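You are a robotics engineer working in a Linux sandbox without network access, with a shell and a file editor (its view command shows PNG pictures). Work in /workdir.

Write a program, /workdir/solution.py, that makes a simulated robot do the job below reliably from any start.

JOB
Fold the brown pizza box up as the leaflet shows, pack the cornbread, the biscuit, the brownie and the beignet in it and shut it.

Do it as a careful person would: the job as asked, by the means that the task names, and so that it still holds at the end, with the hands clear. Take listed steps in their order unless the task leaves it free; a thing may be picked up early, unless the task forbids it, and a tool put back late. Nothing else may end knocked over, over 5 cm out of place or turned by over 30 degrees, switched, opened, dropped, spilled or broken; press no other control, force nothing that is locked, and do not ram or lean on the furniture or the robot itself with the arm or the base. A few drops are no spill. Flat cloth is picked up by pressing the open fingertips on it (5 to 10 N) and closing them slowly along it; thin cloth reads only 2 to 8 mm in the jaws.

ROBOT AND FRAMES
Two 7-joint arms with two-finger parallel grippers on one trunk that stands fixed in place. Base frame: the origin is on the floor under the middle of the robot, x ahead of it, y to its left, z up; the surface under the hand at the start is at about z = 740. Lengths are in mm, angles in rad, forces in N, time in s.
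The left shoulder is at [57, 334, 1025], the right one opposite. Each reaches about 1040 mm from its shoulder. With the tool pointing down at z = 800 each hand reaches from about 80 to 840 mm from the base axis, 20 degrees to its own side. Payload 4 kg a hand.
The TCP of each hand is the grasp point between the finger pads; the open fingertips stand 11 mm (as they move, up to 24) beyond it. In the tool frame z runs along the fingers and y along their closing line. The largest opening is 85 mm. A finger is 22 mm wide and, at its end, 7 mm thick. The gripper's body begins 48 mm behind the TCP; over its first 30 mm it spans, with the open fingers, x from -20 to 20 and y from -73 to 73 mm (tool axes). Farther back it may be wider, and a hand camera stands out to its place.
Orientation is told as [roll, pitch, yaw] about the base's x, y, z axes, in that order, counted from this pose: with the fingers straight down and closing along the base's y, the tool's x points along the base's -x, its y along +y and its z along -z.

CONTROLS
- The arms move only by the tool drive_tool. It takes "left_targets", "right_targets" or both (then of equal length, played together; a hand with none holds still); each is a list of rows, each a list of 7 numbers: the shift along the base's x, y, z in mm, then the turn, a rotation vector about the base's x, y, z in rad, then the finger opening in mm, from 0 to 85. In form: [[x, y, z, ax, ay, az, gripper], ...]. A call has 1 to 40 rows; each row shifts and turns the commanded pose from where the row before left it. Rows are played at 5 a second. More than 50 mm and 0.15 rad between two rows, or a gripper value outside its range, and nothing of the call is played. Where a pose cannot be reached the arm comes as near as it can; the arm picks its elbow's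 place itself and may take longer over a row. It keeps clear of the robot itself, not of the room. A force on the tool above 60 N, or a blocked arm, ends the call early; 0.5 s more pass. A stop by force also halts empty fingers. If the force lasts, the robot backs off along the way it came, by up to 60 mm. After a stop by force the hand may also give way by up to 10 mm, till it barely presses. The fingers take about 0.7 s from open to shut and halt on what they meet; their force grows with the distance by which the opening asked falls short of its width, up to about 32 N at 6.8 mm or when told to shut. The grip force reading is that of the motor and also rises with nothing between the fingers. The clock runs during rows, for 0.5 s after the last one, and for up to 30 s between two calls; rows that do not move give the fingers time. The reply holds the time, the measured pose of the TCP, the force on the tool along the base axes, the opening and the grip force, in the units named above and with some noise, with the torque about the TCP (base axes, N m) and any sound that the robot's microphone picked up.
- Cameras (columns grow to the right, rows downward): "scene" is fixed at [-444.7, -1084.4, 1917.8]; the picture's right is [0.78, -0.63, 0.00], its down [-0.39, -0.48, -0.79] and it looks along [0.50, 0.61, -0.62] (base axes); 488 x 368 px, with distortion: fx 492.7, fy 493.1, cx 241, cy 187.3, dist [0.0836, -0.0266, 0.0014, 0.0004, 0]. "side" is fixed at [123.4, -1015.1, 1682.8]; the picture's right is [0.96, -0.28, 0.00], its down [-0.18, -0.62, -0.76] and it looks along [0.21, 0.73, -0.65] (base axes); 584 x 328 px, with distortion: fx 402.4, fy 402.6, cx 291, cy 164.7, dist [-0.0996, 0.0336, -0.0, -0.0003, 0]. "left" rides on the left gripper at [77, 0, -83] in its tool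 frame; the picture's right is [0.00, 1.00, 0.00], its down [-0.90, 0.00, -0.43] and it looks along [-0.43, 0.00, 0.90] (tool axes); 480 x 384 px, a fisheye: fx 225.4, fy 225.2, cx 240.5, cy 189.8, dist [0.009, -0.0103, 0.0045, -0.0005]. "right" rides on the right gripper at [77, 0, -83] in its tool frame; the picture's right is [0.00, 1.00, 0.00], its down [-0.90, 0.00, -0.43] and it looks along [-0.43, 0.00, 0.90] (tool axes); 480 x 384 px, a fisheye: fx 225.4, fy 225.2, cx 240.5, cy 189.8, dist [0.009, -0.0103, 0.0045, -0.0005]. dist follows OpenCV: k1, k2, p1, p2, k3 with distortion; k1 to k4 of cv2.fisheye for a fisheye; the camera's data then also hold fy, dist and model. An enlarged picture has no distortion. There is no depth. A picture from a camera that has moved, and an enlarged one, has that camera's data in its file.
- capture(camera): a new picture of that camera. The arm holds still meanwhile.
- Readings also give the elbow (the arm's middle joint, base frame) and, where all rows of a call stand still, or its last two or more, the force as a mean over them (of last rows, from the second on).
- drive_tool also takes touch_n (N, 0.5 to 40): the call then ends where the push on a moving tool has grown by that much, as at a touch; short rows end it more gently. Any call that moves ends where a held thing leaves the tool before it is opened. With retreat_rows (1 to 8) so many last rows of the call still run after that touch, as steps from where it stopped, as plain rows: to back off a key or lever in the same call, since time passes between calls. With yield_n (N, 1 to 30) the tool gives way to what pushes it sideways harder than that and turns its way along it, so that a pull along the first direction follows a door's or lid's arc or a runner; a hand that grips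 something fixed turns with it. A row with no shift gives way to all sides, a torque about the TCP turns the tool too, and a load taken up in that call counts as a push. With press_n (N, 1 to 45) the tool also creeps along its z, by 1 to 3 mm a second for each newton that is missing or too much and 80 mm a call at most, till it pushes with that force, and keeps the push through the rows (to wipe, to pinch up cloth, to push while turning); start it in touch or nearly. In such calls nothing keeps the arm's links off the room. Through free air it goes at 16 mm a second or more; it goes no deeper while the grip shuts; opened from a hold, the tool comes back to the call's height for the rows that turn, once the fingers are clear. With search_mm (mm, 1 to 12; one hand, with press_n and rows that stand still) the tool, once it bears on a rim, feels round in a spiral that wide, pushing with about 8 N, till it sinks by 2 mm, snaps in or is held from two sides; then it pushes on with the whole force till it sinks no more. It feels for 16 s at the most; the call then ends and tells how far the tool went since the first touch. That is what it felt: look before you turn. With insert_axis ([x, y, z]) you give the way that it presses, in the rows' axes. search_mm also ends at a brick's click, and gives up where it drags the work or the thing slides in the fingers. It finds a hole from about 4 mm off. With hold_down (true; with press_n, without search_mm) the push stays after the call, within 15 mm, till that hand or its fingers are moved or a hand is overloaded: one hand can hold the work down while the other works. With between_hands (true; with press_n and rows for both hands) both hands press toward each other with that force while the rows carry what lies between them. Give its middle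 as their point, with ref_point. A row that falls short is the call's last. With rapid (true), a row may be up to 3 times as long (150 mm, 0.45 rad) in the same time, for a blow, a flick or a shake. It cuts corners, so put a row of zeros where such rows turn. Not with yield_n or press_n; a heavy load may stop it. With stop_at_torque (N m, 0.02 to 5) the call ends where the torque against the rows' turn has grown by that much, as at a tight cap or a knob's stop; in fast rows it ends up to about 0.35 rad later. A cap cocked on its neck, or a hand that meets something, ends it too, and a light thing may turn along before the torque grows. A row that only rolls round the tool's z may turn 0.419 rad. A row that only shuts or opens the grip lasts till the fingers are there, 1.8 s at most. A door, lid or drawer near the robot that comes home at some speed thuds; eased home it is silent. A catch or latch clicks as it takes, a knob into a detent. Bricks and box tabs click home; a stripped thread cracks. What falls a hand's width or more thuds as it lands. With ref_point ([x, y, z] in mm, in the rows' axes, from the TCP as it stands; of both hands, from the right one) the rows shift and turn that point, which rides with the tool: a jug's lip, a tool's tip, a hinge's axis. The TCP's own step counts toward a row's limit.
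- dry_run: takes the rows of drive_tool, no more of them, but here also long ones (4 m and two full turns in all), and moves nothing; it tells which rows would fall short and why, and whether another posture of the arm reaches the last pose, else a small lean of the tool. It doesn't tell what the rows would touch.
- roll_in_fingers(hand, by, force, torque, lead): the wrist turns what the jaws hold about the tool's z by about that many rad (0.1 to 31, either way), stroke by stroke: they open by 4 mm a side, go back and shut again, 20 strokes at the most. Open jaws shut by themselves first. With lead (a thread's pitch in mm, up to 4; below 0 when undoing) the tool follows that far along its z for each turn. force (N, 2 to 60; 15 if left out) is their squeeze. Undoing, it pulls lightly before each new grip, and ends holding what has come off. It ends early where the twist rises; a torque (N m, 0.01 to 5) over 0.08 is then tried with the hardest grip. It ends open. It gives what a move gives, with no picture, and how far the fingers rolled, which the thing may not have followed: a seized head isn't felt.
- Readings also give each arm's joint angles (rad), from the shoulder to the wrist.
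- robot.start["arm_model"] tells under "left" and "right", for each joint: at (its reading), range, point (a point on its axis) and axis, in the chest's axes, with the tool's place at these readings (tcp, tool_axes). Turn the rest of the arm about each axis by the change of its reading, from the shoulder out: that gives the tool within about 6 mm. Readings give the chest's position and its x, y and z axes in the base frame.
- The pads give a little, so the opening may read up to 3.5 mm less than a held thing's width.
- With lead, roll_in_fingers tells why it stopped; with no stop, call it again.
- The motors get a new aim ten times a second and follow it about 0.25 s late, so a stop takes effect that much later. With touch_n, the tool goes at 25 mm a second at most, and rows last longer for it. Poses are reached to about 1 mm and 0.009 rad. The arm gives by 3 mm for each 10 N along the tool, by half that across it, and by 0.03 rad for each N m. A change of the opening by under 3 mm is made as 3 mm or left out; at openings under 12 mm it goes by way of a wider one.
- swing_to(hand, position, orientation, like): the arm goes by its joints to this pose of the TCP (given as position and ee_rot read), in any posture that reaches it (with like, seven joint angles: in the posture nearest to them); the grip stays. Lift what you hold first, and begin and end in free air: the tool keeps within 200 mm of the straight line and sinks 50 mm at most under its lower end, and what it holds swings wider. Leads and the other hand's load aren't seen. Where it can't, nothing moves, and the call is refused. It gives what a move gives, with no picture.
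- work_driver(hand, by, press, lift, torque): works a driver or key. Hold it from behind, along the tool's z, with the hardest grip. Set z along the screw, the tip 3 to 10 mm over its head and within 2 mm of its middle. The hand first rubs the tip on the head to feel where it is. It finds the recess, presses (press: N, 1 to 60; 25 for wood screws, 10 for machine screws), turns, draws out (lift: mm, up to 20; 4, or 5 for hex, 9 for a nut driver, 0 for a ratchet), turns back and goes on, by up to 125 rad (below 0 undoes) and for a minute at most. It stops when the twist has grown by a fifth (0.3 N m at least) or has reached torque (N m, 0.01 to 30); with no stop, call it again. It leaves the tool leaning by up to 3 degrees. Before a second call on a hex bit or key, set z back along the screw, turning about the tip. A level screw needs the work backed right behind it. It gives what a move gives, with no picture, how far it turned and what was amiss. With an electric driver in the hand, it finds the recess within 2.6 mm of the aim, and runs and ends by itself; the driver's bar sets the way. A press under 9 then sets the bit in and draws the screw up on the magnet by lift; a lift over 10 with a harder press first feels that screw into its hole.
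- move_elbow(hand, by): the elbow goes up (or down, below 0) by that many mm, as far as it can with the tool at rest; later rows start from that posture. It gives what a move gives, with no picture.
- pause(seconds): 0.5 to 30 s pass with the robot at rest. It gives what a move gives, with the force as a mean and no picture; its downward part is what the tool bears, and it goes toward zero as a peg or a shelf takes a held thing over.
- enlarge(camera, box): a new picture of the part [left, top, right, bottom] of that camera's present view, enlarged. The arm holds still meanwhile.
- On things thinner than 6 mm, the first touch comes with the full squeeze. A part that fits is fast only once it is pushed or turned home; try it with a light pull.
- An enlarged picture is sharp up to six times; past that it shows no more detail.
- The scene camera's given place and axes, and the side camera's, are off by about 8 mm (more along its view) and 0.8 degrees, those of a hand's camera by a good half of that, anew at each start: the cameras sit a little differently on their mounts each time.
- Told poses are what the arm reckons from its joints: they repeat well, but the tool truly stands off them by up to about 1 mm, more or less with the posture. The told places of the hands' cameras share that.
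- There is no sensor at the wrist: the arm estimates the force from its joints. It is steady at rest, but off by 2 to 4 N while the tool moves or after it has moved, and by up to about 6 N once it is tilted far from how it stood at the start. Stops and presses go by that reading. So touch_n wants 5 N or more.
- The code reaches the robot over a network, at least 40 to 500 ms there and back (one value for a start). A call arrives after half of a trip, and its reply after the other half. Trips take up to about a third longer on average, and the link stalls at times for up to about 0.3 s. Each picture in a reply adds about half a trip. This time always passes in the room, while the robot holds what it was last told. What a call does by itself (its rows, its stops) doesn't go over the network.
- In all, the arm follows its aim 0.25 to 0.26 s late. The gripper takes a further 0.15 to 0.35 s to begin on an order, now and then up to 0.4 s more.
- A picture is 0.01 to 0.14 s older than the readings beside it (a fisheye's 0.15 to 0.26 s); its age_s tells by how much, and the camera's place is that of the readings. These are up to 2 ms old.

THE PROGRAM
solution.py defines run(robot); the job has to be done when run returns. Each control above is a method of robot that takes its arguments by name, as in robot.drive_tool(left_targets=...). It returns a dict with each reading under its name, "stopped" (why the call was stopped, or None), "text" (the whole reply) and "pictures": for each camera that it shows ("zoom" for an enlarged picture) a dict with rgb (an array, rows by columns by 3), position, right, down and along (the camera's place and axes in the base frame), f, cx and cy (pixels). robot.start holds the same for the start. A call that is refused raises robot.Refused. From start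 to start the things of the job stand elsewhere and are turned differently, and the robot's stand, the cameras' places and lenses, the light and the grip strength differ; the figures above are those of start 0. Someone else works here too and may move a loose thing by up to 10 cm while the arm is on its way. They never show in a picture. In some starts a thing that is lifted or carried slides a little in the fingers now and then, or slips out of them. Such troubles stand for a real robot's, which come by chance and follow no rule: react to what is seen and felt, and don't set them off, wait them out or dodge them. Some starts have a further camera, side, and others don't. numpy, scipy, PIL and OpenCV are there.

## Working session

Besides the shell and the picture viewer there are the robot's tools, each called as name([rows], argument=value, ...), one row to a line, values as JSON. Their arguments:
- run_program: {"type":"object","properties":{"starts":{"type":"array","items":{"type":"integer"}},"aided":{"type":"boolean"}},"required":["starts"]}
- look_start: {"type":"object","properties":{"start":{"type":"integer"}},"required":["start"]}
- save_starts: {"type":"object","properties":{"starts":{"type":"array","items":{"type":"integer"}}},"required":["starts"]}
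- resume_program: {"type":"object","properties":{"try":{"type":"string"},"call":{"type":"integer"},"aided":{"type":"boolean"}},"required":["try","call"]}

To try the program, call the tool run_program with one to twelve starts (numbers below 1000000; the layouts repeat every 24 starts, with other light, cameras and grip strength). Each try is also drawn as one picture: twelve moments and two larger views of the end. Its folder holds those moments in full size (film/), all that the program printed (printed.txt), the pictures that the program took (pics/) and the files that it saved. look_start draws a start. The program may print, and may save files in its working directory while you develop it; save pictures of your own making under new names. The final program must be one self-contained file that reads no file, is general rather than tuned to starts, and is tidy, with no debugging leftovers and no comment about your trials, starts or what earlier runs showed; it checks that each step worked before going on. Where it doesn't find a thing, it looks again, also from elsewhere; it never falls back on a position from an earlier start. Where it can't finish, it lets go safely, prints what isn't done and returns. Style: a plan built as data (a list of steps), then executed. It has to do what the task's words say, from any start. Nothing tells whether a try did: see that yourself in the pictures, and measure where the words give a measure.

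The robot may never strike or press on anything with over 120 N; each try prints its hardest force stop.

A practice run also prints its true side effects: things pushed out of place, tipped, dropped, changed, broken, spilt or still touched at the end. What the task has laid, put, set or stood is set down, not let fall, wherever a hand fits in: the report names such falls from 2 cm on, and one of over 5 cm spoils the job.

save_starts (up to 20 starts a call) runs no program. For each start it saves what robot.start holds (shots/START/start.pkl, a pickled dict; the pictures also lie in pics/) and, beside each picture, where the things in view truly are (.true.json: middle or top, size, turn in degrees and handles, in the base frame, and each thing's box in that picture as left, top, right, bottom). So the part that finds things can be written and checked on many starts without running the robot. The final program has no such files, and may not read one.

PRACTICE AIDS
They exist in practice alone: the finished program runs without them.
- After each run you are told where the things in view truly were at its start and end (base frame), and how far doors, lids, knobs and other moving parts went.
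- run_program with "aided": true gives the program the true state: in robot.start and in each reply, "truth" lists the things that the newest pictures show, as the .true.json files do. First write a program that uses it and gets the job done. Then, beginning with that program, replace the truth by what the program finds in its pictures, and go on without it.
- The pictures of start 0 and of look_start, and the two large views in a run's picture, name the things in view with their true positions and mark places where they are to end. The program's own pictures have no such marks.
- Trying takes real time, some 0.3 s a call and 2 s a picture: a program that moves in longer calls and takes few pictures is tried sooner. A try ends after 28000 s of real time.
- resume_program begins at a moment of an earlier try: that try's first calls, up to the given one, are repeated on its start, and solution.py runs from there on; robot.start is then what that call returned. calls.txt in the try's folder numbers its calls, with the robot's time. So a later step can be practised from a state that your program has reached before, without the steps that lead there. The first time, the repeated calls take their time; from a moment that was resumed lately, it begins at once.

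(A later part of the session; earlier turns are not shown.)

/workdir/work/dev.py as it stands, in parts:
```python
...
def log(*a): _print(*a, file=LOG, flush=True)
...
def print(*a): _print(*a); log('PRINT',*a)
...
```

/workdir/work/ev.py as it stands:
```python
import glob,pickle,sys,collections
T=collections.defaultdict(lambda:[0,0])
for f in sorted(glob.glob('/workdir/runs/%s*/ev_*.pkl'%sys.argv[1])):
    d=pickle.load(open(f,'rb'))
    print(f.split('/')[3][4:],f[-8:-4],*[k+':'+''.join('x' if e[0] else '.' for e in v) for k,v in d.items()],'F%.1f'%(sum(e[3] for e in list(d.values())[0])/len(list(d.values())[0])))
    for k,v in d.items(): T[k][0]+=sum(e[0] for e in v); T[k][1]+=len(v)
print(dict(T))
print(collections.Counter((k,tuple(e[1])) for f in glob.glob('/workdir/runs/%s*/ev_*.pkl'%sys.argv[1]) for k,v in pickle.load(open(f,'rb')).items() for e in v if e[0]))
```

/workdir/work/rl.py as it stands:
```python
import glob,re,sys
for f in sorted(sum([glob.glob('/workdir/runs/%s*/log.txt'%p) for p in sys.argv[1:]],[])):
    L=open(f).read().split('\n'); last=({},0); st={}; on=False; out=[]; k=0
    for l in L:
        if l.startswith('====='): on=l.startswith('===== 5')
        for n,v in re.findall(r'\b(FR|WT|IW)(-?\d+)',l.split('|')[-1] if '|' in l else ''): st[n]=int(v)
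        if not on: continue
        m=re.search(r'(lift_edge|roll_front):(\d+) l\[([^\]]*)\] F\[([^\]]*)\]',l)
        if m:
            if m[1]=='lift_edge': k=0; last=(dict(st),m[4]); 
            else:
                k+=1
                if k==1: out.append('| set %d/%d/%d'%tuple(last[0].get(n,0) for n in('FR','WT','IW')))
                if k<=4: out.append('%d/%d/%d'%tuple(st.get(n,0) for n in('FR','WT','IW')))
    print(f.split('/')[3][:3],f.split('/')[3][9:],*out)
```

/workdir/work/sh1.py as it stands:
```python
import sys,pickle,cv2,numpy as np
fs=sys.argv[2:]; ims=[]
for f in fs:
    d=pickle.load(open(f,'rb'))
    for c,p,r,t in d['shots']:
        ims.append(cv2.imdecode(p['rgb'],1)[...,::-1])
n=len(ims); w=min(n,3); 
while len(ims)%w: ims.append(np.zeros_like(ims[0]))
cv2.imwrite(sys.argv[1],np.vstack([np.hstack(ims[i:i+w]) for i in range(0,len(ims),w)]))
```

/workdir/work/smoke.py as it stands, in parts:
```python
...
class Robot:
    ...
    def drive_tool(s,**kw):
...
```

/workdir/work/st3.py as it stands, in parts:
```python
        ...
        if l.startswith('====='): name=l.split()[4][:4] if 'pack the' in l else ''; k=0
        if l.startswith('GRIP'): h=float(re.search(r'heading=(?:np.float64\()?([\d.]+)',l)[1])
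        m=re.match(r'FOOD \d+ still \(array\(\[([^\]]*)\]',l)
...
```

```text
truly, parts that move: brown pizza box right side turns from 90 (shut) to 0 (open) degrees: -0 at the start, -0 to 143.8 on the way, 89.6 at the end; brown pizza box right front ear turns from 90 (shut) to 0 (open) degrees: -0 at the start, -21 to 138 on the way, 89.6 at the end; brown pizza box front wall turns from 90 (shut) to 0 (open) degrees: -0 at the start, -0.1 to 90.7 on the way, 89.5 at the end; brown pizza box right back ear turns from 90 (shut) to 0 (open) degrees: 0 at the start, -20.9 to 139 on the way, 89.5 at the end; brown pizza box wall top turns from 90 (shut) to 0 (open) degrees: -0 at the start, -0 to 94.4 on the way, 86.4 at the end; brown pizza box back wall turns from 90 (shut) to 0 (open) degrees: -0 at the start, -1.1 to 90.4 on the way, 87.8 at the end; brown pizza box inner wall turns from 90 (shut) to 0 (open) degrees: -0 at the start, -0 to 122.2 on the way, 92.8 at the end; brown pizza box left side turns from 90 (shut) to 0 (open) degrees: -0 at the start, -0 to 142.8 on the way, 89.6 at the end
The box is folded, packed and shut.

start 85: the program ran to its end; ended at 766 s after 450 calls; force stops 0; side effects: none; picture: runs/051_start85/film.png
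truly, at the start (base frame, mm): brown pizza box middle [453.0, -252.0, 741.0], turned 175.0 degrees; cornbread middle [318.0, 201.0, 764.0], turned -72.0 degrees; brown pizza box inside top [452.0, -254.0, 743.0], turned 175.0 degrees; biscuit middle [339.0, 119.0, 765.0], turned -76.0 degrees; brownie middle [400.0, 222.0, 762.0], turned -79.0 degrees; beignet middle [421.0, 140.0, 764.0], turned -69.0 degrees; box leaflet middle [590.0, 238.0, 873.0], turned -89.0 degrees; blue serving board middle [369.0, 170.0, 745.0], turned -76.0 degrees; brown pizza box front wall middle [462.0, -133.0, 741.0], turned to -0.0 degrees (shut 90.0, open 0.0); brown pizza box wall top middle [465.0, -103.0, 741.0], turned to -0.0 degrees (shut 90.0, open 0.0); brown pizza box inner wall middle [467.0, -72.0, 741.0], turned to -0.0 degrees (shut 90.0, open 0.0); brown pizza box right front ear middle [348.0, -126.0, 741.0], turned to -0.0 degrees (shut 90.0, open 0.0); brown pizza box right side middle [339.0, -243.0, 741.0], turned to -0.0 degrees (shut 90.0, open 0.0); brown pizza box left front ear middle [576.0, -144.0, 741.0], turned to -0.0 degrees (shut 90.0, open 0.0); brown pizza box left side middle [566.0, -261.0, 741.0], turned to -0.0 degrees (shut 90.0, open 0.0); brown pizza box back wall middle [443.0, -371.0, 741.0], turned to -0.0 degrees (shut 90.0, open 0.0)
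truly, at the end (base frame, mm): brown pizza box middle [420.0, -89.0, 741.0], turned 179.0 degrees; cornbread middle [455.0, -125.0, 757.0], turned -91.0 degrees; brown pizza box inside top [420.0, -91.0, 743.0], turned 179.0 degrees; biscuit middle [384.0, -126.0, 758.0], turned -53.0 degrees; brownie middle [457.0, -50.0, 755.0], turned -91.0 degrees; beignet middle [384.0, -51.0, 757.0], turned -91.0 degrees; brown pizza box lid middle [420.0, -94.0, 794.0], turned to 91.9 degrees (shut 90.0, open 0.0); brown pizza box wall top middle [422.0, -1.0, 797.0], turned to 84.7 degrees (shut 90.0, open 0.0); brown pizza box inner wall middle [422.0, -5.0, 770.0], turned to 94.5 degrees (shut 90.0, open 0.0); brown pizza box lid flap middle [422.0, -8.0, 768.0], turned to 88.3 degrees (shut 90.0, open 0.0); brown pizza box front wall middle [422.0, 3.0, 769.0], turned to 89.5 degrees (shut 90.0, open 0.0); brown pizza box right lid wing middle [338.0, -90.0, 772.0], turned to 88.5 degrees (shut 90.0, open 0.0); brown pizza box left lid wing middle [503.0, -93.0, 772.0], turned to 88.1 degrees (shut 90.0, open 0.0); brown pizza box right side middle [334.0, -88.0, 769.0], turned to 89.4 degrees (shut 90.0, open 0.0); brown pizza box right front ear middle [364.0, 0.0, 769.0], turned to 89.6 degrees (shut 90.0, open 0.0); brown pizza box left front ear middle [479.0, -2.0, 769.0], turned to 89.6 degrees (shut 90.0, open 0.0)
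truly, parts that move: brown pizza box front wall turns from 90 (shut) to 0 (open) degrees: -0 at the start, -0.1 to 91.1 on the way, 89.5 at the end; brown pizza box wall top turns from 90 (shut) to 0 (open) degrees: -0 at the start, -0 to 94.5 on the way, 84.7 at the end; brown pizza box inner wall turns from 90 (shut) to 0 (open) degrees: -0 at the start, -0 to 121.5 on the way, 94.5 at the end; brown pizza box right front ear turns from 90 (shut) to 0 (open) degrees: -0 at the start, -18.2 to 136.6 on the way, 89.6 at the end; brown pizza box right side turns from 90 (shut) to 0 (open) degrees: -0 at the start, -0 to 142.8 on the way, 89.4 at the end; brown pizza box left front ear turns from 90 (shut) to 0 (open) degrees: -0 at the start, -16.2 to 136.1 on the way, 89.6 at the end; brown pizza box left side turns from 90 (shut) to 0 (open) degrees: -0 at the start, -0 to 142.1 on the way, 89.4 at the end; brown pizza box back wall turns from 90 (shut) to 0 (open) degrees: -0 at the start, -1.1 to 90.4 on the way, 89.9 at the end
pack the cornbread: the cornbread has been moved
pack the cornbread: stopped in row 15 (left hand): the force on the tool changed by as much as was asked; the commanded pose now lies on the row's line, as far along as the tool got
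The box is folded, packed and shut.
```

```bash
cd /workdir/work; python3 rl.py 051; awk '/===== 5/{on=1} on' ../runs/051_start75/log.txt | grep "roll_front\|LOOK\|PRINT" | grep -v " tra " | cut -c1-150 | sed -E 's/ +/ /g; s/roll_front//; s/lE.*//' | head -50
```

```text
051 74 | set 0/0/0 0/1/0 | set 0/0/28 8/7/46 30/10/56 86/9/49 91/13/86
051 75 | set 0/0/0 0/1/0 | set 4/2/25 11/8/40 32/12/50 91/9/40 92/17/76 | set 51/40/71 51/40/71 51/40/71 51/40/71 70/42/71 | set 50/41/70 50/41/70 50/41/70 50/41/70 68/43/74 | set 51/42/71 51/42/71 51/42/71 51/42/71 70/43/71 | set 51/38/71 51/38/71 51/38/71 51/38/71 71/43/71 | set 51/42/71 51/42/71 51/42/71 51/42/71 72/43/71
051 76 | set 0/0/0 0/1/0 | set 0/1/24 8/9/44 28/13/53 86/10/46 90/14/84
051 77 | set 0/0/0 0/1/0 | set 0/1/25 7/9/44 29/12/54 87/10/45 91/13/80
051 78 | set 0/0/0 0/0/0 | set 0/0/26 8/8/44 30/12/53 89/9/44 92/15/76
051 79 | set 0/0/0 0/1/0 | set 0/1/26 7/8/45 28/12/55 87/10/47 91/14/86
051 80 | set 0/0/0 0/0/0 | set 5/2/25 13/7/38 33/11/48 90/9/42 92/16/75
051 81 | set 0/0/0 0/1/0 | set 0/1/25 8/9/43 29/13/53 88/10/44 91/14/79
051 82 | set 0/0/0 0/0/0 | set 0/2/22 6/11/43 26/15/53 85/12/46 89/14/83
051 83 | set 0/0/0 0/0/0 | set 0/1/24 6/9/45 28/13/54 86/10/46 91/13/81
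051 84 | set 0/0/0 0/0/0 | set 0/2/23 7/10/42 27/14/53 86/11/46 91/15/85
051 85 | set 0/0/0 0/1/0 | set 0/1/26 8/8/44 29/12/54 88/9/46 91/14/80
LOOK 16 [ 432.7 -170.5 -0.6] err [-0.7 0.3 -0.4] 
 t295 pre :890 r[-1,-30,5] F[-2,-0,9] w0/29 e[-0,1,4] | 
 t297 pre :890 r[-1,-30,4] F[-7,-2,37] w0/29 e[1,1,15] | 
 t342 :892 l[2,189,38] F[-1,4,-2] w0/29 | FR11 IW40 WT8
 t344 :893 l[2,151,68] F[0,2,-1] w0/30 | FR32 IW50 WT12
 t347 :894 l[2,88,77] F[0,3,0] w38/0 | FR91 FW79 IW40 NW80 WT9 ffe92 nfe92
 t349 :897 l[2,73,54] F[-3,2,9] w39/2 e[2,-3,6] | FR92 IW76 WT17 box(435,-170,741,0,0) ffe102 nfe103
 t351 :899 l[2,72,53] F[-6,9,27] w41/17 e[2,-3,17] | FW80 IW89 WT9 ffe100 nfe101
 t353 :899 l[2,72,52] F[-9,10,36] w42/33 e[2,-4,23] | FW81 IW96 NW81 WT5 ffe98 nfe99
 t355 :899 l[2,73,49] F[-9,8,40] w42/26 e[2,-6,25] | FR91 FW82 IW105 NW83 WT3 ffe96 nfe96
 t356 :899 l[3,80,37] F[-4,7,29] w30/22 e[3,-3,17] | FR90 FW85 IW118 NW85 WT28 ffe90 nfe90
 t363 :899 l[2,86,19] F[4,-1,0] w15/2 r[1,-30,5] F[-6,-5,36] w0/29 e[3,-2,15] | FW88 IW121 NW88 WT50
 t363 :899 l[2,86,19] F[4,-1,0] w15/2 r[1,-30,5] F[-6,-5,36] w0/29 e[3,-2,15] | 
 t363 :899 l[2,86,19] F[4,-1,0] w15/2 | 
 t365 set :902 l[2,89,18] F[3,3,1] w9/27 | WT58
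 t367 :903 l[1,89,18] F[-2,5,11] w9/27 e[1,1,6] | IW120 WT59
 t370 :909 r[-68,89,91] F[0,-2,0] w0/29 | box(435,-170,742,0,0)
 t373 pre :911 r[-68,89,62] F[-1,-1,1] w0/29 | 
 t375 pre :911 r[-68,90,62] F[-4,-6,30] w0/29 e[-1,1,11] | BW-1 IW119 WT61 box(435,-170,743,0,1)
 t376 pre :911 r[-68,90,61] F[-5,-6,38] w0/29 e[0,1,15] | IW118 WT62
 t385 :912 l[2,89,16] F[-0,4,9] w9/27 r[-67,90,61] F[-4,-6,36] w0/29 | IW109 WT72 box(435,-170,743,-1,1)
LOOK 17 [ 434.6 -171.5 -0.5] err [ 0.2 -0.1 -0.1] FR=51 WT=28 IW=81 
LOOK 18 [ 433.8 -171. -0.5] err [-0.6 0.4 -0.1] 
 t406 pre :890 r[0,-30,5] F[-1,-1,10] w0/29 e[-1,-0,4] | box(434,-171,741,0,0)
 t407 pre :890 r[0,-30,4] F[-6,-2,32] w0/29 e[-0,-0,13] | 
 t451 :892 l[2,190,39] F[0,-0,-1] w0/29 | 
 t454 :893 l[2,153,68] F[0,1,-1] w0/28 | 
 t457 :894 l[3,88,77] F[1,-0,-2] w38/0 e[3,0,-0] | 
 t459 :897 l[3,77,52] F[-2,2,6] w41/2 e[3,0,3] | FR70 FW88 NW88 WT42 ffe109 nfe107
 t461 :899 l[3,70,49] F[-6,2,18] w40/3 e[3,-5,13] | FR77 FW92 IW72 NW86 ffe118 nfe88
 t465 :899 l[4,66,35] F[6,-12,8] w40/8 e[4,-9,7] r[3,-28,4] F[-4,-3,30] w0/29 e[3,-2,13] | FR80 FW89 IW97 NW89 WT29 box(437,-169,741,0,0) f
 t465 :899 l[4,66,35] F[6,-12,8] w40/8 e[4,-9,7] | 
 t467 :899 l[3,67,30] F[6,-14,9] w33/4 e[2,-11,8] | FR82 FW90 IW108 NW90 WT22 box(436,-167,741,0,0)
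 t469 :899 l[2,69,29] F[3,-17,11] w32/24 e[2,-14,10] | FR83 IW106 WT24 box(436,-165,741,0,0)
 t470 :899 l[2,70,29] F[2,-21,14] w32/24 e[1,-16,11] | IW105 WT25 box(436,-164,741,0,0)
 t472 set :902 l[2,70,29] F[2,-20,14] w32/24 e[1,-16,11] | 
 t473 :903 l[1,70,30] F[-1,-18,21] w32/21 e[-0,-17,17] | WT26 box(436,-163,741,0,0)
 t476 :909 r[-66,84,89] F[1,-10,-4] w0/29 e[2,-5,-2] | BW-3 FR84 IW103 WT30 box(435,-153,748,-2,4)
 t479 pre :911 r[-69,89,61] F[-1,-1,0] w0/29 | IW95 WT40 box(436,-152,747,-1,4)
 t481 pre :911 r[-69,90,50] F[-1,-2,0] w0/29 | IW92 WT43 box(436,-152,748,-1,4)
 t483 pre :911 r[-68,91,43] F[-1,-4,12] w0/29 e[0,2,5] | IW91 WT46 box(436,-151,748,-1,4)
 t487 pre :911 l[-1,88,13] F[-1,-1,0] w5/0 r[-68,88,27] F[-0,0,3] w0/29 | BW0 FR88 FW88 IW99 NW88 WT56 box(434,-133,741,-1,0)
 t487 pre :911 r[-68,88,27] F[-0,0,3] w0/29 | 
 t489 pre :911 r[-65,88,26] F[0,-4,34] w0/29 e[4,-1,12] | NW91 box(434,-133,742,-1,0) nfe90
 t498 :912 l[-0,88,13] F[-2,-1,-0] w5/0 r[-65,89,26] F[1,-3,34] w0/29 | 
LOOK 19 [434.9 -94.2 -1.2] err [ 0.5 0.1 -0.2] FR=48 WT=61 IW=67 
LOOK 20 [434.5 -94.2 -1.1] err [ 0.4 0.2 -0.3] FR=51 WT=41 IW=63 
LOOK 21 [434.7 -94.2 -1.2] err [ 0.6 0.2 -0.4] 
LOOK 22 [ 433.4 -159.3 -0.7] err [ 0.6 1.6 -0.2] 
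LOOK 23 [ 432.8 -160.3 -0.9] err [-0. 0.7 -0.4] 
```

```bash
cd /workdir/work; for s in 80 78 74; do echo $s; awk '/===== 5/{on=1} /===== 6/{on=0} on' ../runs/051_start$s/log.txt | grep "roll_front" | grep -v " tra " | sed -E 's/ +/ /g; s/roll_front//; s/lE.*//; s/ r\[[^|]*\|/ |/' | sed -n '5,30p' | grep -v "| $" | cut -c1-130; done; grep -n "t363" ../runs/051_start75/log.txt | head -1 | cut -c150-400
```

```text
80
 t309 :893 l[2,153,67] F[-0,1,-1] w0/36 | FR33 IW48 WT11
 t312 :894 l[3,88,77] F[0,4,1] w38/0 e[3,-0,-1] | FR90 FW80 IW42 WT9 ffe91 nfe91
 t314 :897 l[3,74,54] F[-3,1,11] w39/3 e[3,-2,6] | FR92 FW79 IW75 WT16 ffe102 nfe101
 t316 :899 l[3,72,53] F[-4,8,28] w41/17 e[3,-3,17] | FW80 IW88 NW80 WT9 ffe100 nfe99
 t317 :899 l[3,73,51] F[-8,14,38] w40/31 e[3,-3,23] | FR91 FW81 IW98 NW81 WT5 ffe97 nfe97
 t319 :899 l[3,75,50] F[-7,13,44] w38/29 e[3,-4,27] | FW83 IW108 NW82 WT3 ffe95 nfe94
 t320 :899 l[4,81,35] F[-3,6,28] w25/17 e[4,-2,16] | FR90 FW85 IW117 NW85 WT27 ffe91 nfe91
 t321 :899 l[4,83,32] F[-1,3,23] w21/30 e[4,-4,14] | FW86 IW118 NW86 WT35 ffe90 nfe90
 t323 set :902 l[4,88,26] F[-1,7,18] w10/21 e[4,1,9] | FW87 IW123 NW87 WT53
 t324 :903 l[4,88,25] F[-3,10,22] w9/25 e[4,0,13] | FW88 IW120 NW88 WT59
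 t331 pre :911 | BW-1 IW107 WT73 box(434,-173,742,0,1)
 t332 pre :911 | FW89 IW100 NW89 WT80 !heard: click, click
 t340 :912 l[5,88,21] F[0,6,17] w10/27 | IW90 WT90 box(433,-173,742,0,1)
78
 t309 :893 l[-0,153,69] F[1,2,1] w0/19 | FR30 IW53 WT12
 t311 :894 l[0,88,79] F[-0,-1,2] w38/0 | FR89 IW44 NW80 WT9 box(433,-259,741,0,0) ffe89 nfe89
 t313 :897 l[-0,75,54] F[-2,-1,8] w39/1 e[-0,-1,6] | FR92 IW76 WT15 ffe97 nfe98
 t315 :899 l[0,73,52] F[-4,3,22] w43/9 e[0,-2,15] | FR91 FW80 IW90 WT10 ffe95 nfe95
 t317 :899 l[0,73,49] F[-5,7,29] w43/15 e[0,-3,20] | IW101 NW81 WT6 ffe92 nfe93
 t318 :899 l[1,75,43] F[-5,5,28] w40/19 e[1,-3,20] | FR90 FW82 IW109 NW82 WT12 ffe91 nfe91
 t320 :899 l[1,80,41] F[-6,7,31] w28/15 e[1,-3,21] | FW84 IW111 NW84 WT21
 t321 :899 l[1,81,38] F[-4,3,27] w26/20 e[1,-6,20] | IW113 WT25 ffe90 nfe90
 t323 set :902 l[1,84,33] F[-4,5,22] w21/22 e[0,-3,16] | FW86 IW117 NW86 WT36
 t325 :903 l[2,88,22] F[-2,4,15] w11/14 e[2,0,10] | FW87 IW123 NW87 WT53
 t328 :909 | IW119 WT60
 t332 pre :911 | BW-1 FW89 IW98 NW89 WT83 box(433,-260,742,0,0) !heard: click, click
 t333 pre :911 | IW90 WT90
 t342 :912 l[2,88,16] F[1,1,5] w10/10 | FW90 IW86 NW90 WT95
74
 t350 :894 l[-0,88,78] F[2,0,1] w38/0 | FR86 FW80 IW49 WT9 ffe89 nfe89
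 t352 :897 l[-0,75,51] F[1,1,6] w38/0 | FR91 IW86 WT13 ffe93 nfe93
 t354 :899 l[-0,75,46] F[-1,5,16] w40/7 e[-0,-1,10] | IW101 NW81 WT10 ffe91 nfe91
 t355 :899 l[-0,75,43] F[-3,10,27] w40/14 e[-1,-1,15] | FW82 IW105 NW82 WT13
 t356 :899 l[-0,76,41] F[-6,11,31] w38/24 e[-0,-2,18] | IW108 WT16
 t358 :899 l[-0,79,39] F[-6,6,33] w30/28 e[-0,-4,20] | FR90 FW83 IW111 NW83 WT20
 t359 :899 l[-0,81,36] F[-5,3,29] w28/27 e[-0,-6,19] | FW84 IW114 NW84 WT24 ffe90 nfe90
 t361 set :902 l[-0,84,31] F[-5,4,24] w22/29 e[-0,-3,13] | FW86 IW117 NW86 WT36
 t363 :903 l[0,89,22] F[-2,8,19] w10/22 e[0,1,10] | FR91 FW87 IW123 NW87 WT55
 t366 :909 | WT60
 t370 pre :911 | BW-1 FW89 IW101 NW89 WT80 box(388,-212,742,0,0) !heard: click, click
 t372 pre :911 | IW99 WT81 box(388,-212,742,0,1)
 t380 :912 l[1,87,18] F[2,4,11] w10/21 | FW90 IW86 NW90 WT94 box(387,-212,742,0,1)
```

```bash
cd /workdir/work; awk '/===== 11/{on=1} on' ../runs/051_start76/log.txt | grep "gra\|GRIP\|PRINT\|still\|!" | sed -E 's/ +/ /g; s/np.float64//; s/array//g' | cut -c1-170 | head -34
```

```text
GRIP Grip(heading=(239.97857533536023), lean=0, width=53)
FOOD 48 still (([0.1, 0.2, 3. ]), ([2. , 2.3])) 
GRIP Grip(heading=(242.98386324210156), lean=0, width=53)
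FOOD 49 still (([-0.1, 0.8, -2.8]), ([1.9, 3.1])) 
 t570 pack:1126 l[-6,344,46] F[1,-2,3] w65/0 e[1,-0,23] | !stopped in row 6 (left hand): the force on the tool changed by as much as was asked; the commanded pose now lie
PRINT pack the biscuit: stopped in row 6 (left hand): the force on the tool changed by as much as was asked; the commanded pose now lies on the row's line, as far along a
GRIP Grip(heading=(238.46925608012862), lean=0, width=53)
FOOD 52 still (([0.1, 0.6, 7.5]), ([1.8, 2.5])) 
GRIP Grip(heading=(246.01603016087964), lean=0, width=53)
FOOD 53 still (([ -0.3, 0.3, -10.5]), ([1.5, 2.8])) 
FOOD 54 still (([-0.8, 0.1, -0.9]), ([1. , 2.6])) 
 t594 gra grasp:1066 l[-9,344,20] F[1,-2,2] w50/0 r[1,-331,270] F[1,0,2] w0/34 | bisc(376,200,765,0)
 t594 gra grasp:1066 l[-9,344,20] F[1,-2,2] w50/0 | 
 t595 gra grasp:1069 l[-9,344,20] F[1,-2,2] w50/0 | 
 t596 gra grasp:1069 l[-9,344,20] F[1,-2,2] w50/0 | 
 t597 gra grasp:1069 l[-9,344,20] F[1,-2,2] w50/0 | 
PRINT pack the biscuit: the fingers do not feel the biscuit
GRIP Grip(heading=(290.95646094439576), lean=0, width=53)
FOOD 57 still (([ 0.6, 0.6, -4.5]), ([0.1, 2.4])) 
GRIP Grip(heading=(286.4065855133708), lean=0, width=53)
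FOOD 58 still (([-0.3, 0.3, 4.4]), ([-0.2, 2.7])) 
FOOD 59 still (([ 0.4, 0.6, -4.2]), ([0.5, 2.9])) 
 t620 gra grasp:1066 l[-9,345,20] F[-0,-2,3] w50/0 | bisc(377,201,765,0)
 t620 gra grasp:1069 l[-9,345,20] F[-0,-2,3] w50/0 | 
 t622 gra grasp:1069 l[-9,345,20] F[-0,-2,3] w50/0 | 
 t623 gra grasp:1069 l[-9,345,20] F[-0,-2,3] w50/0 | 
PRINT pack the biscuit: the fingers do not feel the biscuit
GRIP Grip(heading=(239.95965345352698), lean=0, width=53)
FOOD 62 still (([ 0.4, 0.4, -0. ]), ([0.5, 1.5])) 
GRIP Grip(heading=(239.91011276592582), lean=0, width=53)
FOOD 63 still (([1.3, 0.2, 2.7]), ([1.9, 1.7])) 
FOOD 64 still (([0.6, 0.5, 1.7]), ([1.2, 2. ])) 
 t645 gra grasp:1066 l[-8,345,20] F[-1,-1,4] w49/0 | bisc(376,201,765,0)
 t646 gra grasp:1069 l[-8,345,20] F[-1,-1,4] w49/0 | 
```

```bash
cd /workdir/work; cat > gf.py <<'E'
# grasp forces per closing, from calls of the dev log
import re,glob,sys
for f in sorted(sum([glob.glob('/workdir/runs/%s*/log.txt'%p) for p in sys.argv[1:]],[])):
    L=open(f).read().split('\n'); out=[]; cur=None; name=''
    mx=max([int(x) for l in L[:200] for x in re.findall(r'w0/(\d+)',l)] or [0])
    for l in L:
        if l.startswith('====='): name=l.split()[4][:4] if 'pack the' in l else ''
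        m=re.search(r'grasp:\d+ l\[[^\]]*\] F\[[^\]]*\] w([\d.]+)/([\d.]+)',l)
        if m:
            if cur is None: cur=[name]; out.append(cur)
            if 'left the tool' in l: cur.append('X')
            cur.append((m[1],m[2]))
        else:
            if cur is not None and 'not feel' in l: cur.append('NO')
            cur=None
    print(f.split('/')[3][9:],'g%d'%mx,*['%s %s%s:%s%s |'%(c[0],'X '*('X' in c),[x for x in c if type(x) is tuple][-1][0],','.join(x[1] for x in [x for x in c if type(x) is tuple][-3:]),' NO'*('NO' in c)) for c in out])
E
python3 gf.py 051; python3 sh1.py /tmp/a.png ../runs/051_start76/look0{49,54}.pkl ../runs/051_start78/look0{61,62,63}.pkl;  awk '/===== 13/{on=1} on' ../runs/051_start78/log.txt | grep "GRIP\|PRINT\|FOOD" | sed -E 's/ +/ /g; s/np.float64//; s/array//g' | cut -c1-170 | head -8
```

```text
74 g29 corn 47:1,2,2 | bisc 52:4,4,4 | brow 42:2,2,2 | beig 53:3,3,3 |
75 g30
76 g35 corn 47:2,2,3 | bisc 50:0,0,0 NO | bisc 50:0,0,0 NO | bisc 49:0,0,0 NO | bisc 50:0,0,0 NO | bisc 50:0,0,0 NO |
77 g19 corn 48:1,1,1 NO | corn 47:3,3,4 | bisc 51:2,1,1 | brow 48:1,2,1 | beig 53:2,1,2 | beig 52:3,3,3 |
78 g20 corn 47:2,2,2 | bisc 51:2,2,1 | brow 43:2,1,1 |
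79 g20 corn 48:2,2,1 | bisc 52:6,5,6 | brow 44:1,2,1 | beig 53:3,2,3 |
80 g37 corn 47:2,3,3 | bisc 51:3,3,3 | brow 43:2,1,1 | beig 53:2,2,2 |
81 g17 corn 47:2,1,1 | bisc 51:2,2,2 | brow 44:1,2,0 | beig 53:2,2,3 |
82 g24 corn 46:0,0,0 NO | corn 47:2,1,2 | bisc 51:3,3,2 | brow 43:1,1,1 | beig 53:2,3,2 |
83 g18 corn 47:2,2,2 | bisc 52:2,2,2 | brow 43:1,1,1 | beig 53:2,2,2 |
84 g22 corn 47:2,1,2 | bisc 51:4,4,4 | brow 46:2,1,2 | beig 53:3,3,3 |
85 g26 corn 47:2,2,2 | bisc 52:4,4,4 | brow 43:1,1,1 | beig 53:2,2,2 |
FOOD 66 beig[344.3 226.6 0.1]r10e[0.3 0.6] 
GRIP Grip(heading=(270.0933966878257), lean=0, width=54)
FOOD 67 still (([-0.1, -0.9, 0. ]), ([ 0.2, -0.3])) 
GRIP Grip(heading=(270.12898961051377), lean=0, width=54)
FOOD 68 still (([0.6, 0.1, 5.3]), ([ 0.8, -0.1])) 
FOOD 69 still None 
PRINT pack the beignet: the beignet has been moved
FOOD 71 beig[344.2 226.5 0.4]r10e[0.2 0.5] 
```

```bash
cd /workdir/work; python3 sh1.py /tmp/a.png ../runs/051_start76/look0{49,54,59}.pkl ../runs/051_start78/look0{67,68,69}.pkl; awk '/===== 11/{on=1} on' ../runs/051_start76/log.txt | sed -n 5,14p | sed -E 's/ +/ /g' | cut -c1-130; grep "left the tool" ../runs/051_start76/log.txt | sed -E 's/ +/ /g' | cut -c1-110 | tail -8
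```

```text
 t566 tra pack:1120 l[-7,342,138] F[1,-0,4] w65/0 | 
FOOD 48 still (array([0.1, 0.2, 3. ]), array([2. , 2.3])) 
GRIP Grip(heading=np.float64(242.98386324210156), lean=0, width=53)
 t567 tra pack:1123 l[-7,345,103] F[1,-0,3] w65/0 | 
 t568 tra pack:1124 l[-7,344,53] F[3,1,1] w65/0 | 
FOOD 49 still (array([-0.1, 0.8, -2.8]), array([1.9, 3.1])) 
 t570 pack:1126 l[-6,344,46] F[1,-2,3] w65/0 e[1,-0,23] | !stopped in row 6 (left hand): the force on the tool changed by as much 
PRINT pack the biscuit: stopped in row 6 (left hand): the force on the tool changed by as much as was asked; the commanded pose no
 t572 set let_go:212 l[-6,344,53] F[-1,-1,2] w85/0 | 
 t574 tra recover:1220 l[-7,344,131] F[2,-1,-1] w85/0 r[0,-330,270] F[0,-1,4] w0/34 | 
```

View /tmp/a.png

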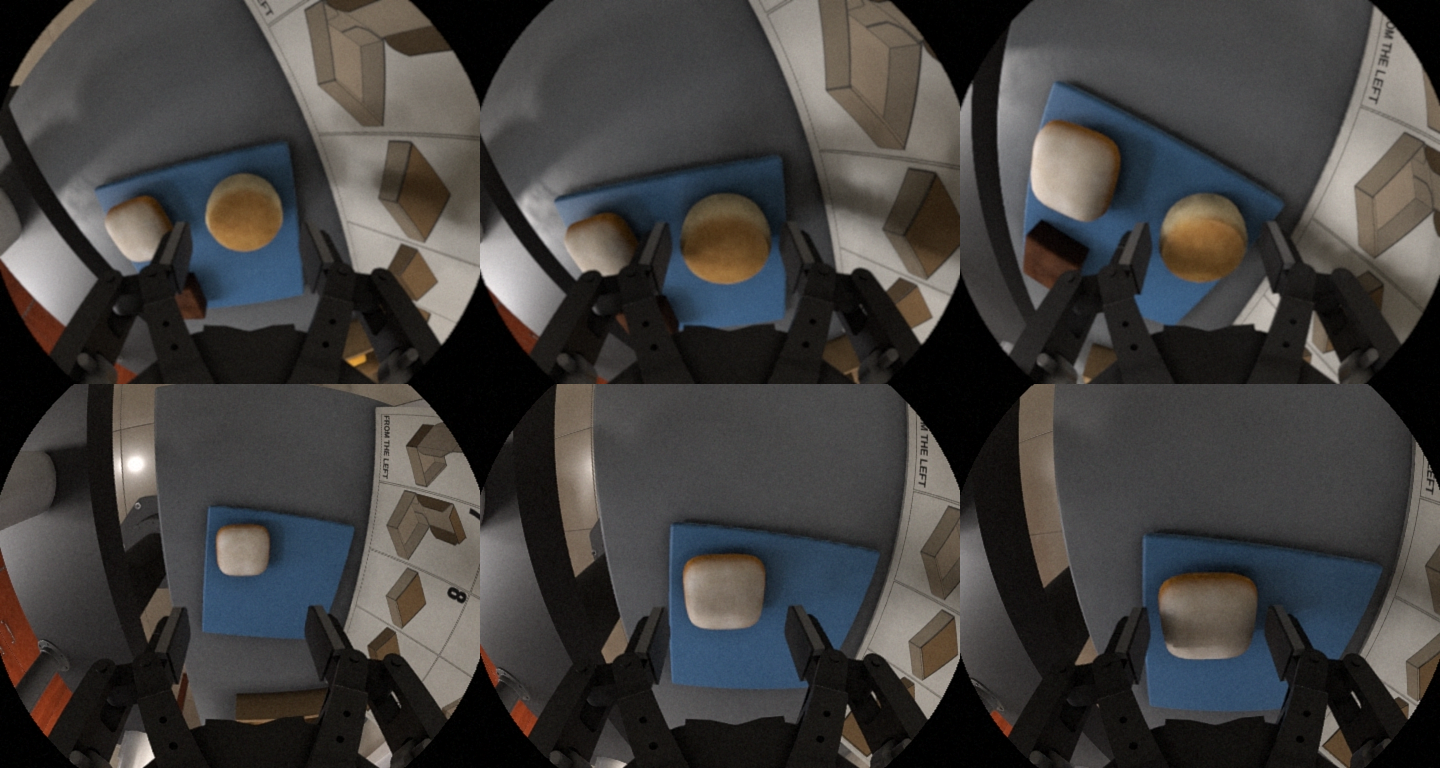

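```bash
cd /workdir/work; sed -i "s/if 'left the tool' in l: cur.append('X')/if ' r[' in l: cur.append('X')/" gf.py; python3 gf.py 051 | grep X; grep -c . ../runs/051_start76/calls.txt; awk '$2>590 && $2<598' ../runs/051_start76/calls.txt | cut -c1-220; grep -i "broken\|dent" -r ../runs/051_start76/*.txt | head -5 | cut -c1-200; ls ../runs/051_start76 | grep -v look
```

```text
76 g35 corn 47:2,2,3 | bisc X 50:0,0,0 NO | bisc 50:0,0,0 NO | bisc 49:0,0,0 NO | bisc X 50:0,0,0 NO | bisc 50:0,0,0 NO |
77 g19 corn X 48:1,1,1 NO | corn 47:3,3,4 | bisc 51:2,1,1 | brow 48:1,2,1 | beig 53:2,1,2 | beig 52:3,3,3 |
79 g20 corn X 48:2,2,1 | bisc 52:6,5,6 | brow X 44:1,2,1 | beig 53:3,2,3 |
81 g17 corn X 47:2,1,1 | bisc X 51:2,2,2 | brow 44:1,2,0 | beig X 53:2,2,3 |
82 g24 corn X 46:0,0,0 NO | corn 47:2,1,2 | bisc 51:3,3,2 | brow 43:1,1,1 | beig 53:2,3,2 |
83 g18 corn X 47:2,2,2 | bisc 52:2,2,2 | brow 43:1,1,1 | beig X 53:2,2,2 |
84 g22 corn 47:2,1,2 | bisc X 51:4,4,4 | brow 46:2,1,2 | beig X 53:3,3,3 |
85 g26 corn 47:2,2,2 | bisc 52:4,4,4 | brow X 43:1,1,1 | beig 53:2,2,2 |
441
354 590.9 s drive_tool
355 593.7 s drive_tool
356 594.7 s pause
357 595.8 s pause
358 596.9 s pause
calls.txt
film
film.png
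log.txt
pics
printed.txt
solution.py
```

```bash
cd /workdir/work; cat > ../solution.py <<'E'
def run(robot):
    robot.drive_tool(left_targets=[[0,0,0,0,0,0,65]]*3+[[0,0,20,0,0,0,65]]*3)
E
for s in 77 79 85; do echo == $s; awk '/===== 10/{on=1} on' ../runs/051_start$s/log.txt | grep -B3 -A2 "PRINT.*\(moved\|hand\|stopped\)" | sed -E 's/ +/ /g; s/np.float64//; s/array//g; s/ r\[[^|]*\|/ |/' | cut -c1-125; done | head -60
```

```text
== 77
 t696 tra carry:1108 l[-105,277,82] F[1,-2,-2] w52/0 | beig(270,184,764,0)
FOOD 78 hand beignet -0.84 1.00 [270.0, 184.0, 764.0] 
FOOD 79 hand beignet -0.95 1.00 [270.0, 184.0, 764.0] 
PRINT pack the beignet: the beignet is not in the hand
 t698 set let_go:212 l[-104,277,87] F[1,-2,-2] w72/0 | 
 t700 tra recover:1220 l[-104,277,130] F[1,-3,-1] w72/0 | 
== 79
 t683 tra pack:1123 l[-102,244,103] F[-2,1,1] w65/0 | 
 t684 tra pack:1124 l[-102,245,54] F[-1,0,0] w65/0 | bisc(310,279,765,0)
FOOD 53 still None 
PRINT pack the biscuit: the biscuit has been moved
 t687 set let_go:212 l[-101,245,61] F[-1,0,0] w85/0 | 
 t689 tra recover:1220 l[-101,245,130] F[-1,3,0] w85/0 | 
--
GRIP Grip(heading=(264.0), lean=0, width=53)
 t754 tra pack:1120 l[-36,-36,138] F[0,1,0] w66/0 | 
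FOOD 69 still None 
PRINT pack the biscuit: the biscuit has been moved
 t756 set let_go:212 l[-36,-36,145] F[0,1,0] w85/0 | 
 t758 tra recover:1220 l[-36,-36,145] F[0,1,0] w85/0 | 
--
GRIP Grip(heading=(141.0), lean=0, width=53)
 t870 tra pack:1120 l[-37,-37,138] F[-2,2,3] w65/0 | 
FOOD 97 still None 
PRINT check the packing: the biscuit has been moved
 t873 set let_go:212 l[-38,-37,145] F[-2,2,3] w85/0 | 
 t874 tra recover:1220 l[-38,-37,145] F[-2,2,3] w85/0 | 
== 85
 t534 tra pack:1123 l[-105,290,103] F[0,2,-1] w61/0 | 
 t536 tra pack:1124 l[-105,290,51] F[-1,1,-0] w61/0 | corn(343,186,764,0)
FOOD 35 still None 
PRINT pack the cornbread: the cornbread has been moved
 t538 set let_go:212 l[-105,290,57] F[-1,1,-0] w81/0 | 
 t539 tra recover:1220 l[-105,290,130] F[-0,1,-1] w81/0 | 
--
 t551 tra pack:1124 l[-83,274,51] F[-0,-0,-2] w60/0 | 
FOOD 39 still (([ 0.4, -0.4, -0.7]), ([ 0.2, -0.9])) 
 t556 pack:1126 l[-83,274,26] F[1,1,0] w60/0 e[-0,-1,4] | brow(401,222,761,0) !stopped in row 15 (left hand): the force on th
PRINT pack the cornbread: stopped in row 15 (left hand): the force on the tool changed by as much as was asked; the commanded
 t557 set let_go:212 l[-83,274,33] F[1,1,0] w80/0 | brow(404,224,762,0)
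 t559 tra recover:1220 l[-83,274,130] F[0,-1,0] w80/0 | 
```

resume_program(try="051_start76", call=358)

```text
start 76: the program ran to its end; ended at 599 s after 1 calls; force stops 0; side effects: none; picture: runs/052_start76/film.png
truly, at the start (base frame, mm): brown pizza box middle [319.0, -231.0, 741.0], turned 179.0 degrees; cornbread middle [354.0, 118.0, 764.0], turned 80.0 degrees; brown pizza box inside top [319.0, -233.0, 743.0], turned 179.0 degrees; biscuit middle [375.0, 200.0, 765.0], turned 76.0 degrees; brownie middle [272.0, 139.0, 762.0], turned 73.0 degrees; beignet middle [293.0, 221.0, 764.0], turned 83.0 degrees; box leaflet middle [539.0, 185.0, 873.0], turned -90.0 degrees; brown pizza box left front ear middle [435.0, -116.0, 741.0], turned to -0.0 degrees (shut 90.0, open 0.0); brown pizza box left side middle [433.0, -233.0, 741.0], turned to -0.0 degrees (shut 90.0, open 0.0); brown pizza box front wall middle [321.0, -112.0, 741.0], turned to -0.0 degrees (shut 90.0, open 0.0); brown pizza box wall top middle [322.0, -81.0, 741.0], turned to -0.0 degrees (shut 90.0, open 0.0); brown pizza box inner wall middle [322.0, -51.0, 741.0], turned to -0.0 degrees (shut 90.0, open 0.0); brown pizza box left back ear middle [431.0, -351.0, 741.0], turned to 0.0 degrees (shut 90.0, open 0.0); blue serving board middle [324.0, 170.0, 745.0], turned 76.0 degrees; door lever middle [672.0, 612.0, 1021.0], turned to -0.0 degrees (shut 0.0, open 40.0); brown pizza box back wall middle [317.0, -351.0, 741.0], turned to -0.0 degrees (shut 90.0, open 0.0)
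truly, at the end (base frame, mm): brown pizza box middle [372.0, -143.0, 741.0], turned 178.0 degrees; cornbread middle [408.0, -181.0, 757.0], turned 90.0 degrees; brown pizza box inside top [372.0, -145.0, 743.0], turned 178.0 degrees; biscuit middle [376.0, 200.0, 765.0], turned 76.0 degrees; brownie middle [272.0, 139.0, 762.0], turned 73.0 degrees; beignet middle [293.0, 221.0, 764.0], turned 83.0 degrees; blue serving board middle [324.0, 170.0, 745.0], turned 76.0 degrees; brown pizza box lid flap middle [364.0, -409.0, 909.0], turned to 52.9 degrees (shut 90.0, open 0.0); box leaflet middle [539.0, 185.0, 873.0], turned -90.0 degrees; brown pizza box lid middle [366.0, -345.0, 830.0], turned to 5.1 degrees (shut 90.0, open 0.0); brown pizza box left lid wing middle [450.0, -336.0, 848.0], turned to 87.7 degrees (shut 90.0, open 0.0); brown pizza box right lid wing middle [285.0, -331.0, 848.0], turned to 90.2 degrees (shut 90.0, open 0.0); brown pizza box wall top middle [375.0, -55.0, 797.0], turned to 86.0 degrees (shut 90.0, open 0.0); brown pizza box front wall middle [375.0, -51.0, 769.0], turned to 89.5 degrees (shut 90.0, open 0.0); brown pizza box inner wall middle [375.0, -58.0, 770.0], turned to 93.2 degrees (shut 90.0, open 0.0); brown pizza box right front ear middle [318.0, -53.0, 770.0], turned to 89.6 degrees (shut 90.0, open 0.0)
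truly, parts that move: brown pizza box left front ear turns from 90 (shut) to 0 (open) degrees: -0 at the start, -22 to 136.7 on the way, 89.6 at the end; brown pizza box left side turns from 90 (shut) to 0 (open) degrees: -0 at the start, -0 to 144.2 on the way, 89 at the end; brown pizza box front wall turns from 90 (shut) to 0 (open) degrees: -0 at the start, -0.1 to 90.6 on the way, 89.5 at the end; brown pizza box wall top turns from 90 (shut) to 0 (open) degrees: -0 at the start, -0 to 94.5 on the way, 86 at the end; brown pizza box inner wall turns from 90 (shut) to 0 (open) degrees: -0 at the start, -0 to 120.9 on the way, 93.2 at the end; brown pizza box left back ear turns from 90 (shut) to 0 (open) degrees: 0 at the start, -21.9 to 137.3 on the way, 84.4 at the end; door lever turns from 0 (shut) to 40 (open) degrees: -0 at the start, -0 to -0 on the way, -0 at the end; brown pizza box back wall turns from 90 (shut) to 0 (open) degrees: -0 at the start, -1.1 to 85.4 on the way, 35.4 at the end
```

```bash
cd /workdir/work; awk '/===== 11/{on=1} on' ../runs/051_start76/log.txt | grep -B6 "gra grasp" | grep GRIP | cut -c22-36 | tr '\n' ' '; for f in xg.py xi.py xj.py; do echo "#### $f"; sed -n '1,/^def xpack\|^class Skip/p' $f | head -22 | cut -c1-190; done
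```

```text
float64(246.016 float64(286.406 float64(239.910 float64(155.984 float64(291.039 #### xg.py

def grasp(arms, opening):
    r=arms.robot.r
    def row(o,dz=0): return [0,0,dz,0,0,0,float(o)]
    def go(rows,**k): return r.drive_tool(left_targets=rows,**k)
    film=[]
    for i in range(6):
        go([row(55)]*3); r.pause(seconds=.5)
        q=go([row(43,.7),row(43,-.7),row(43,0)][:2+i%2])
        P=[r.capture(camera='left')['pictures']['left']['rgb'] for k in range(7)]; p=r.pause(seconds=1)
        film.append(P); log('XX film',q['left_gripper_width'],q['left_grasp_force'],'->',p['left_gripper_width'],p['left_grasp_force'],'%.1f'%(p['time']-q['time']))
    pickle.dump(film,open('film.pkl','wb'))
    V={'base':lambda:[go([row(43)]*10)],'step6':lambda:[go([row(49.5)]*3),go([row(43)]*10)],'ramp1':lambda:[go([row(o) for o in range(54,43,-1)]+[row(43)]*10)],
       'ramp3':lambda:[go([row(o) for o in (52,49,46)]+[row(43)]*10)],'moving':lambda:[go([row(43,.6*(-1)**k) for k in range(10)])],'o45':lambda:[go([row(45)]*10)],
       'two':lambda:[go([row(46.6)]*3),go([row(43.4)]*10)],'one':lambda:[go([row(43)])],'o44':lambda:[go([row(44)]*10)],'rapid':lambda:[go([row(43)]*10,rapid=True)]}
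    out={k:[] for k in V}
    for i in range(8):
      for k,f in V.items():
        go([row(55)]*3); q=f()[-1]; p=r.pause(seconds=1)
        out[k].append(f"{p['left_gripper_width']}/{p['left_grasp_force']:.0f}"+('!' if q['stopped'] else ''))
    for k in V: log('XX',k,*out[k])
    go([row(66)]*3); raise SystemExit
#### xi.py

def grasp(arms, opening):
    r=arms.robot.r; y=arms.aim['left'].axes[:,1]
    def row(o,dy=0,dz=0): return [*(y*dy+Z*dz).tolist(),0,0,0,float(o)]
    def go(rows,**k): return r.drive_tool(left_targets=rows,**k)
    series=[]
    for i in range(10):
        go([row(70,(1.5 if i%2 else -1.5),-.6)]+[row(70)]*2)
        q=go([row(opening,0,.6)]); S=[r.capture(camera='left') for k in range(20)]; p=r.pause(seconds=.5)
        if not i: log('XX',S[0]['text'][:300].replace('\n','|'),list(S[0]))
        log('XX',D.step[9:13],q['left_gripper_width'],q['left_grasp_force'],q['stopped'],'%.2f'%(p['time']-q['time']),p['left_gripper_width'],p['left_grasp_force'])
        series.append([(s['pictures']['left']['rgb'][200:330,140:340],s['pictures']['left'].get('age_s')) for s in S])
    pickle.dump(series,open('series_%s.pkl'%D.step[9:13],'wb'))
    go([row(opening+10,0)]*3); go([row(opening+10,0,20)]*5); arms.wait(.5); arms.aim['left']=arms.measured('left')
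    raise Skip
class Skip(Exception): pass
#### xj.py

def grasp(arms, o):
    r=arms.robot.r; y=arms.aim['left'].axes[:,1]; w=o+FOODS[D.step[9:]].squeeze
    def row(o,dy=0,dz=0,a=0): return [*(y*dy+Z*dz).tolist(),0,0,float(np.radians(a)),float(o)]
    def go(rows,**k): return r.drive_tool(left_targets=rows,**k)
    N=11
    V={'centred':(0,0,lambda:[go([row(o)]*N)]),
       'shift':(2.5,0,lambda:[go([row(o)]*N)]),
       'turn':(0,5,lambda:[go([row(o)]*N)]),
       'two':(2.5,5,lambda:[go([row(o+3.3)]*4),go([row(o)]*N)]),
       'first':(2.5,5,lambda:[go([row(o+3.3)]*N)]),
       'twoc':(0,0,lambda:[go([row(o+3.3)]*4),go([row(o)]*N)]),
       'more':(0,0,lambda:[go([row(o-1.5)]*N)]),
       'ramp':(0,0,lambda:[go([row(o+k) for k in (9,6,3)]+[row(o)]*N)]),
       'moving':(0,0,lambda:[go([row(o,0,.5*(-1)**k) for k in range(12)])]),
       }
    out={k:[] for k in V}; s=1; t=1
    for i in range(7):
        for k,(dy,a,f) in V.items():
            if dy: s=-s
            if a: t=-t
            go([row(w+12)]*2+[row(w+12,dy*s,0,a*t)])
```

```bash
cd /workdir/work; python3 ev.py 048 | cut -c1-190 | head -17; sed -n '/^def xpack/q;23,40p' xj.py | cut -c1-170
```

```text
start54 brow centred:x.....x shift:.....x. turn:...x... two:....... first:....... twoc:x.x...x more:.....x. ramp:....... moving:..x...x F1.1
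start54 corn centred:.xx.... shift:....x.x turn:....... two:xxxxxxx first:....... twoc:....... more:....... ramp:....... moving:....... F2.3
start61 beig centred:x..x... shift:xx..... turn:....... two:xxxx..x first:....... twoc:....... more:....... ramp:.xxx.x. moving:.xx.... F2.4
start61 brow centred:....x.. shift:...x.x. turn:x..x... two:xxx.... first:....... twoc:xxx.... more:..x.... ramp:....... moving:..x.... F1.0
start61 corn centred:..x.... shift:xxx.... turn:....... two:..xxx.x first:....... twoc:....... more:....... ramp:....... moving:....x.. F2.4
start67 brow centred:....... shift:.x..... turn:..x..x. two:....... first:.x..... twoc:x..x... more:....... ramp:....... moving:..x.x.. F1.1
start67 corn centred:....... shift:..x.... turn:....... two:.xx.xxx first:....... twoc:....... more:....... ramp:....... moving:....... F2.2
start69 beig centred:.x..... shift:.x..... turn:.....xx two:x.xx... first:....... twoc:...x.x. more:....... ramp:...xx.x moving:x..x..x F2.4
start69 brow centred:....... shift:x...... turn:...x... two:.xxxx.. first:....... twoc:.....xx more:.x....x ramp:....... moving:.x....x F1.3
start69 corn centred:x...... shift:....x.. turn:.....x. two:.x....x first:....... twoc:....... more:....... ramp:.x..xx. moving:.x..... F2.3
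{'centred': [10, 70], 'shift': [15, 70], 'turn': [9, 70], 'two': [33, 70], 'first': [1, 70], 'twoc': [12, 70], 'more': [4, 70], 'ramp': [10, 70], 'moving': [14, 70]}
Counter({('two', ('', 'stopped in row 8 (')): 17, ('two', ('', 'stopped in row 9 (')): 8, ('ramp', ('stopped in row 11 ',)): 7, ('moving', ('stopped in row 7 (',)): 5, ('shift', ('stopped in
            Q=f(); q=Q[-1]
            out[k].append((any(bool(q['stopped']) for q in Q),[(q['stopped'] or '')[:18] for q in Q],round(q['left_gripper_width']-o,1),q['left_grasp_force']))
    pickle.dump(out,open('ev_%s.pkl'%D.step[9:13],'wb'))
    go([row(o+12,0)]*3); go([row(o+12,0,20)]*5); arms.wait(.5); arms.aim['left']=arms.measured('left')
    raise Skip
class Skip(Exception): pass
```

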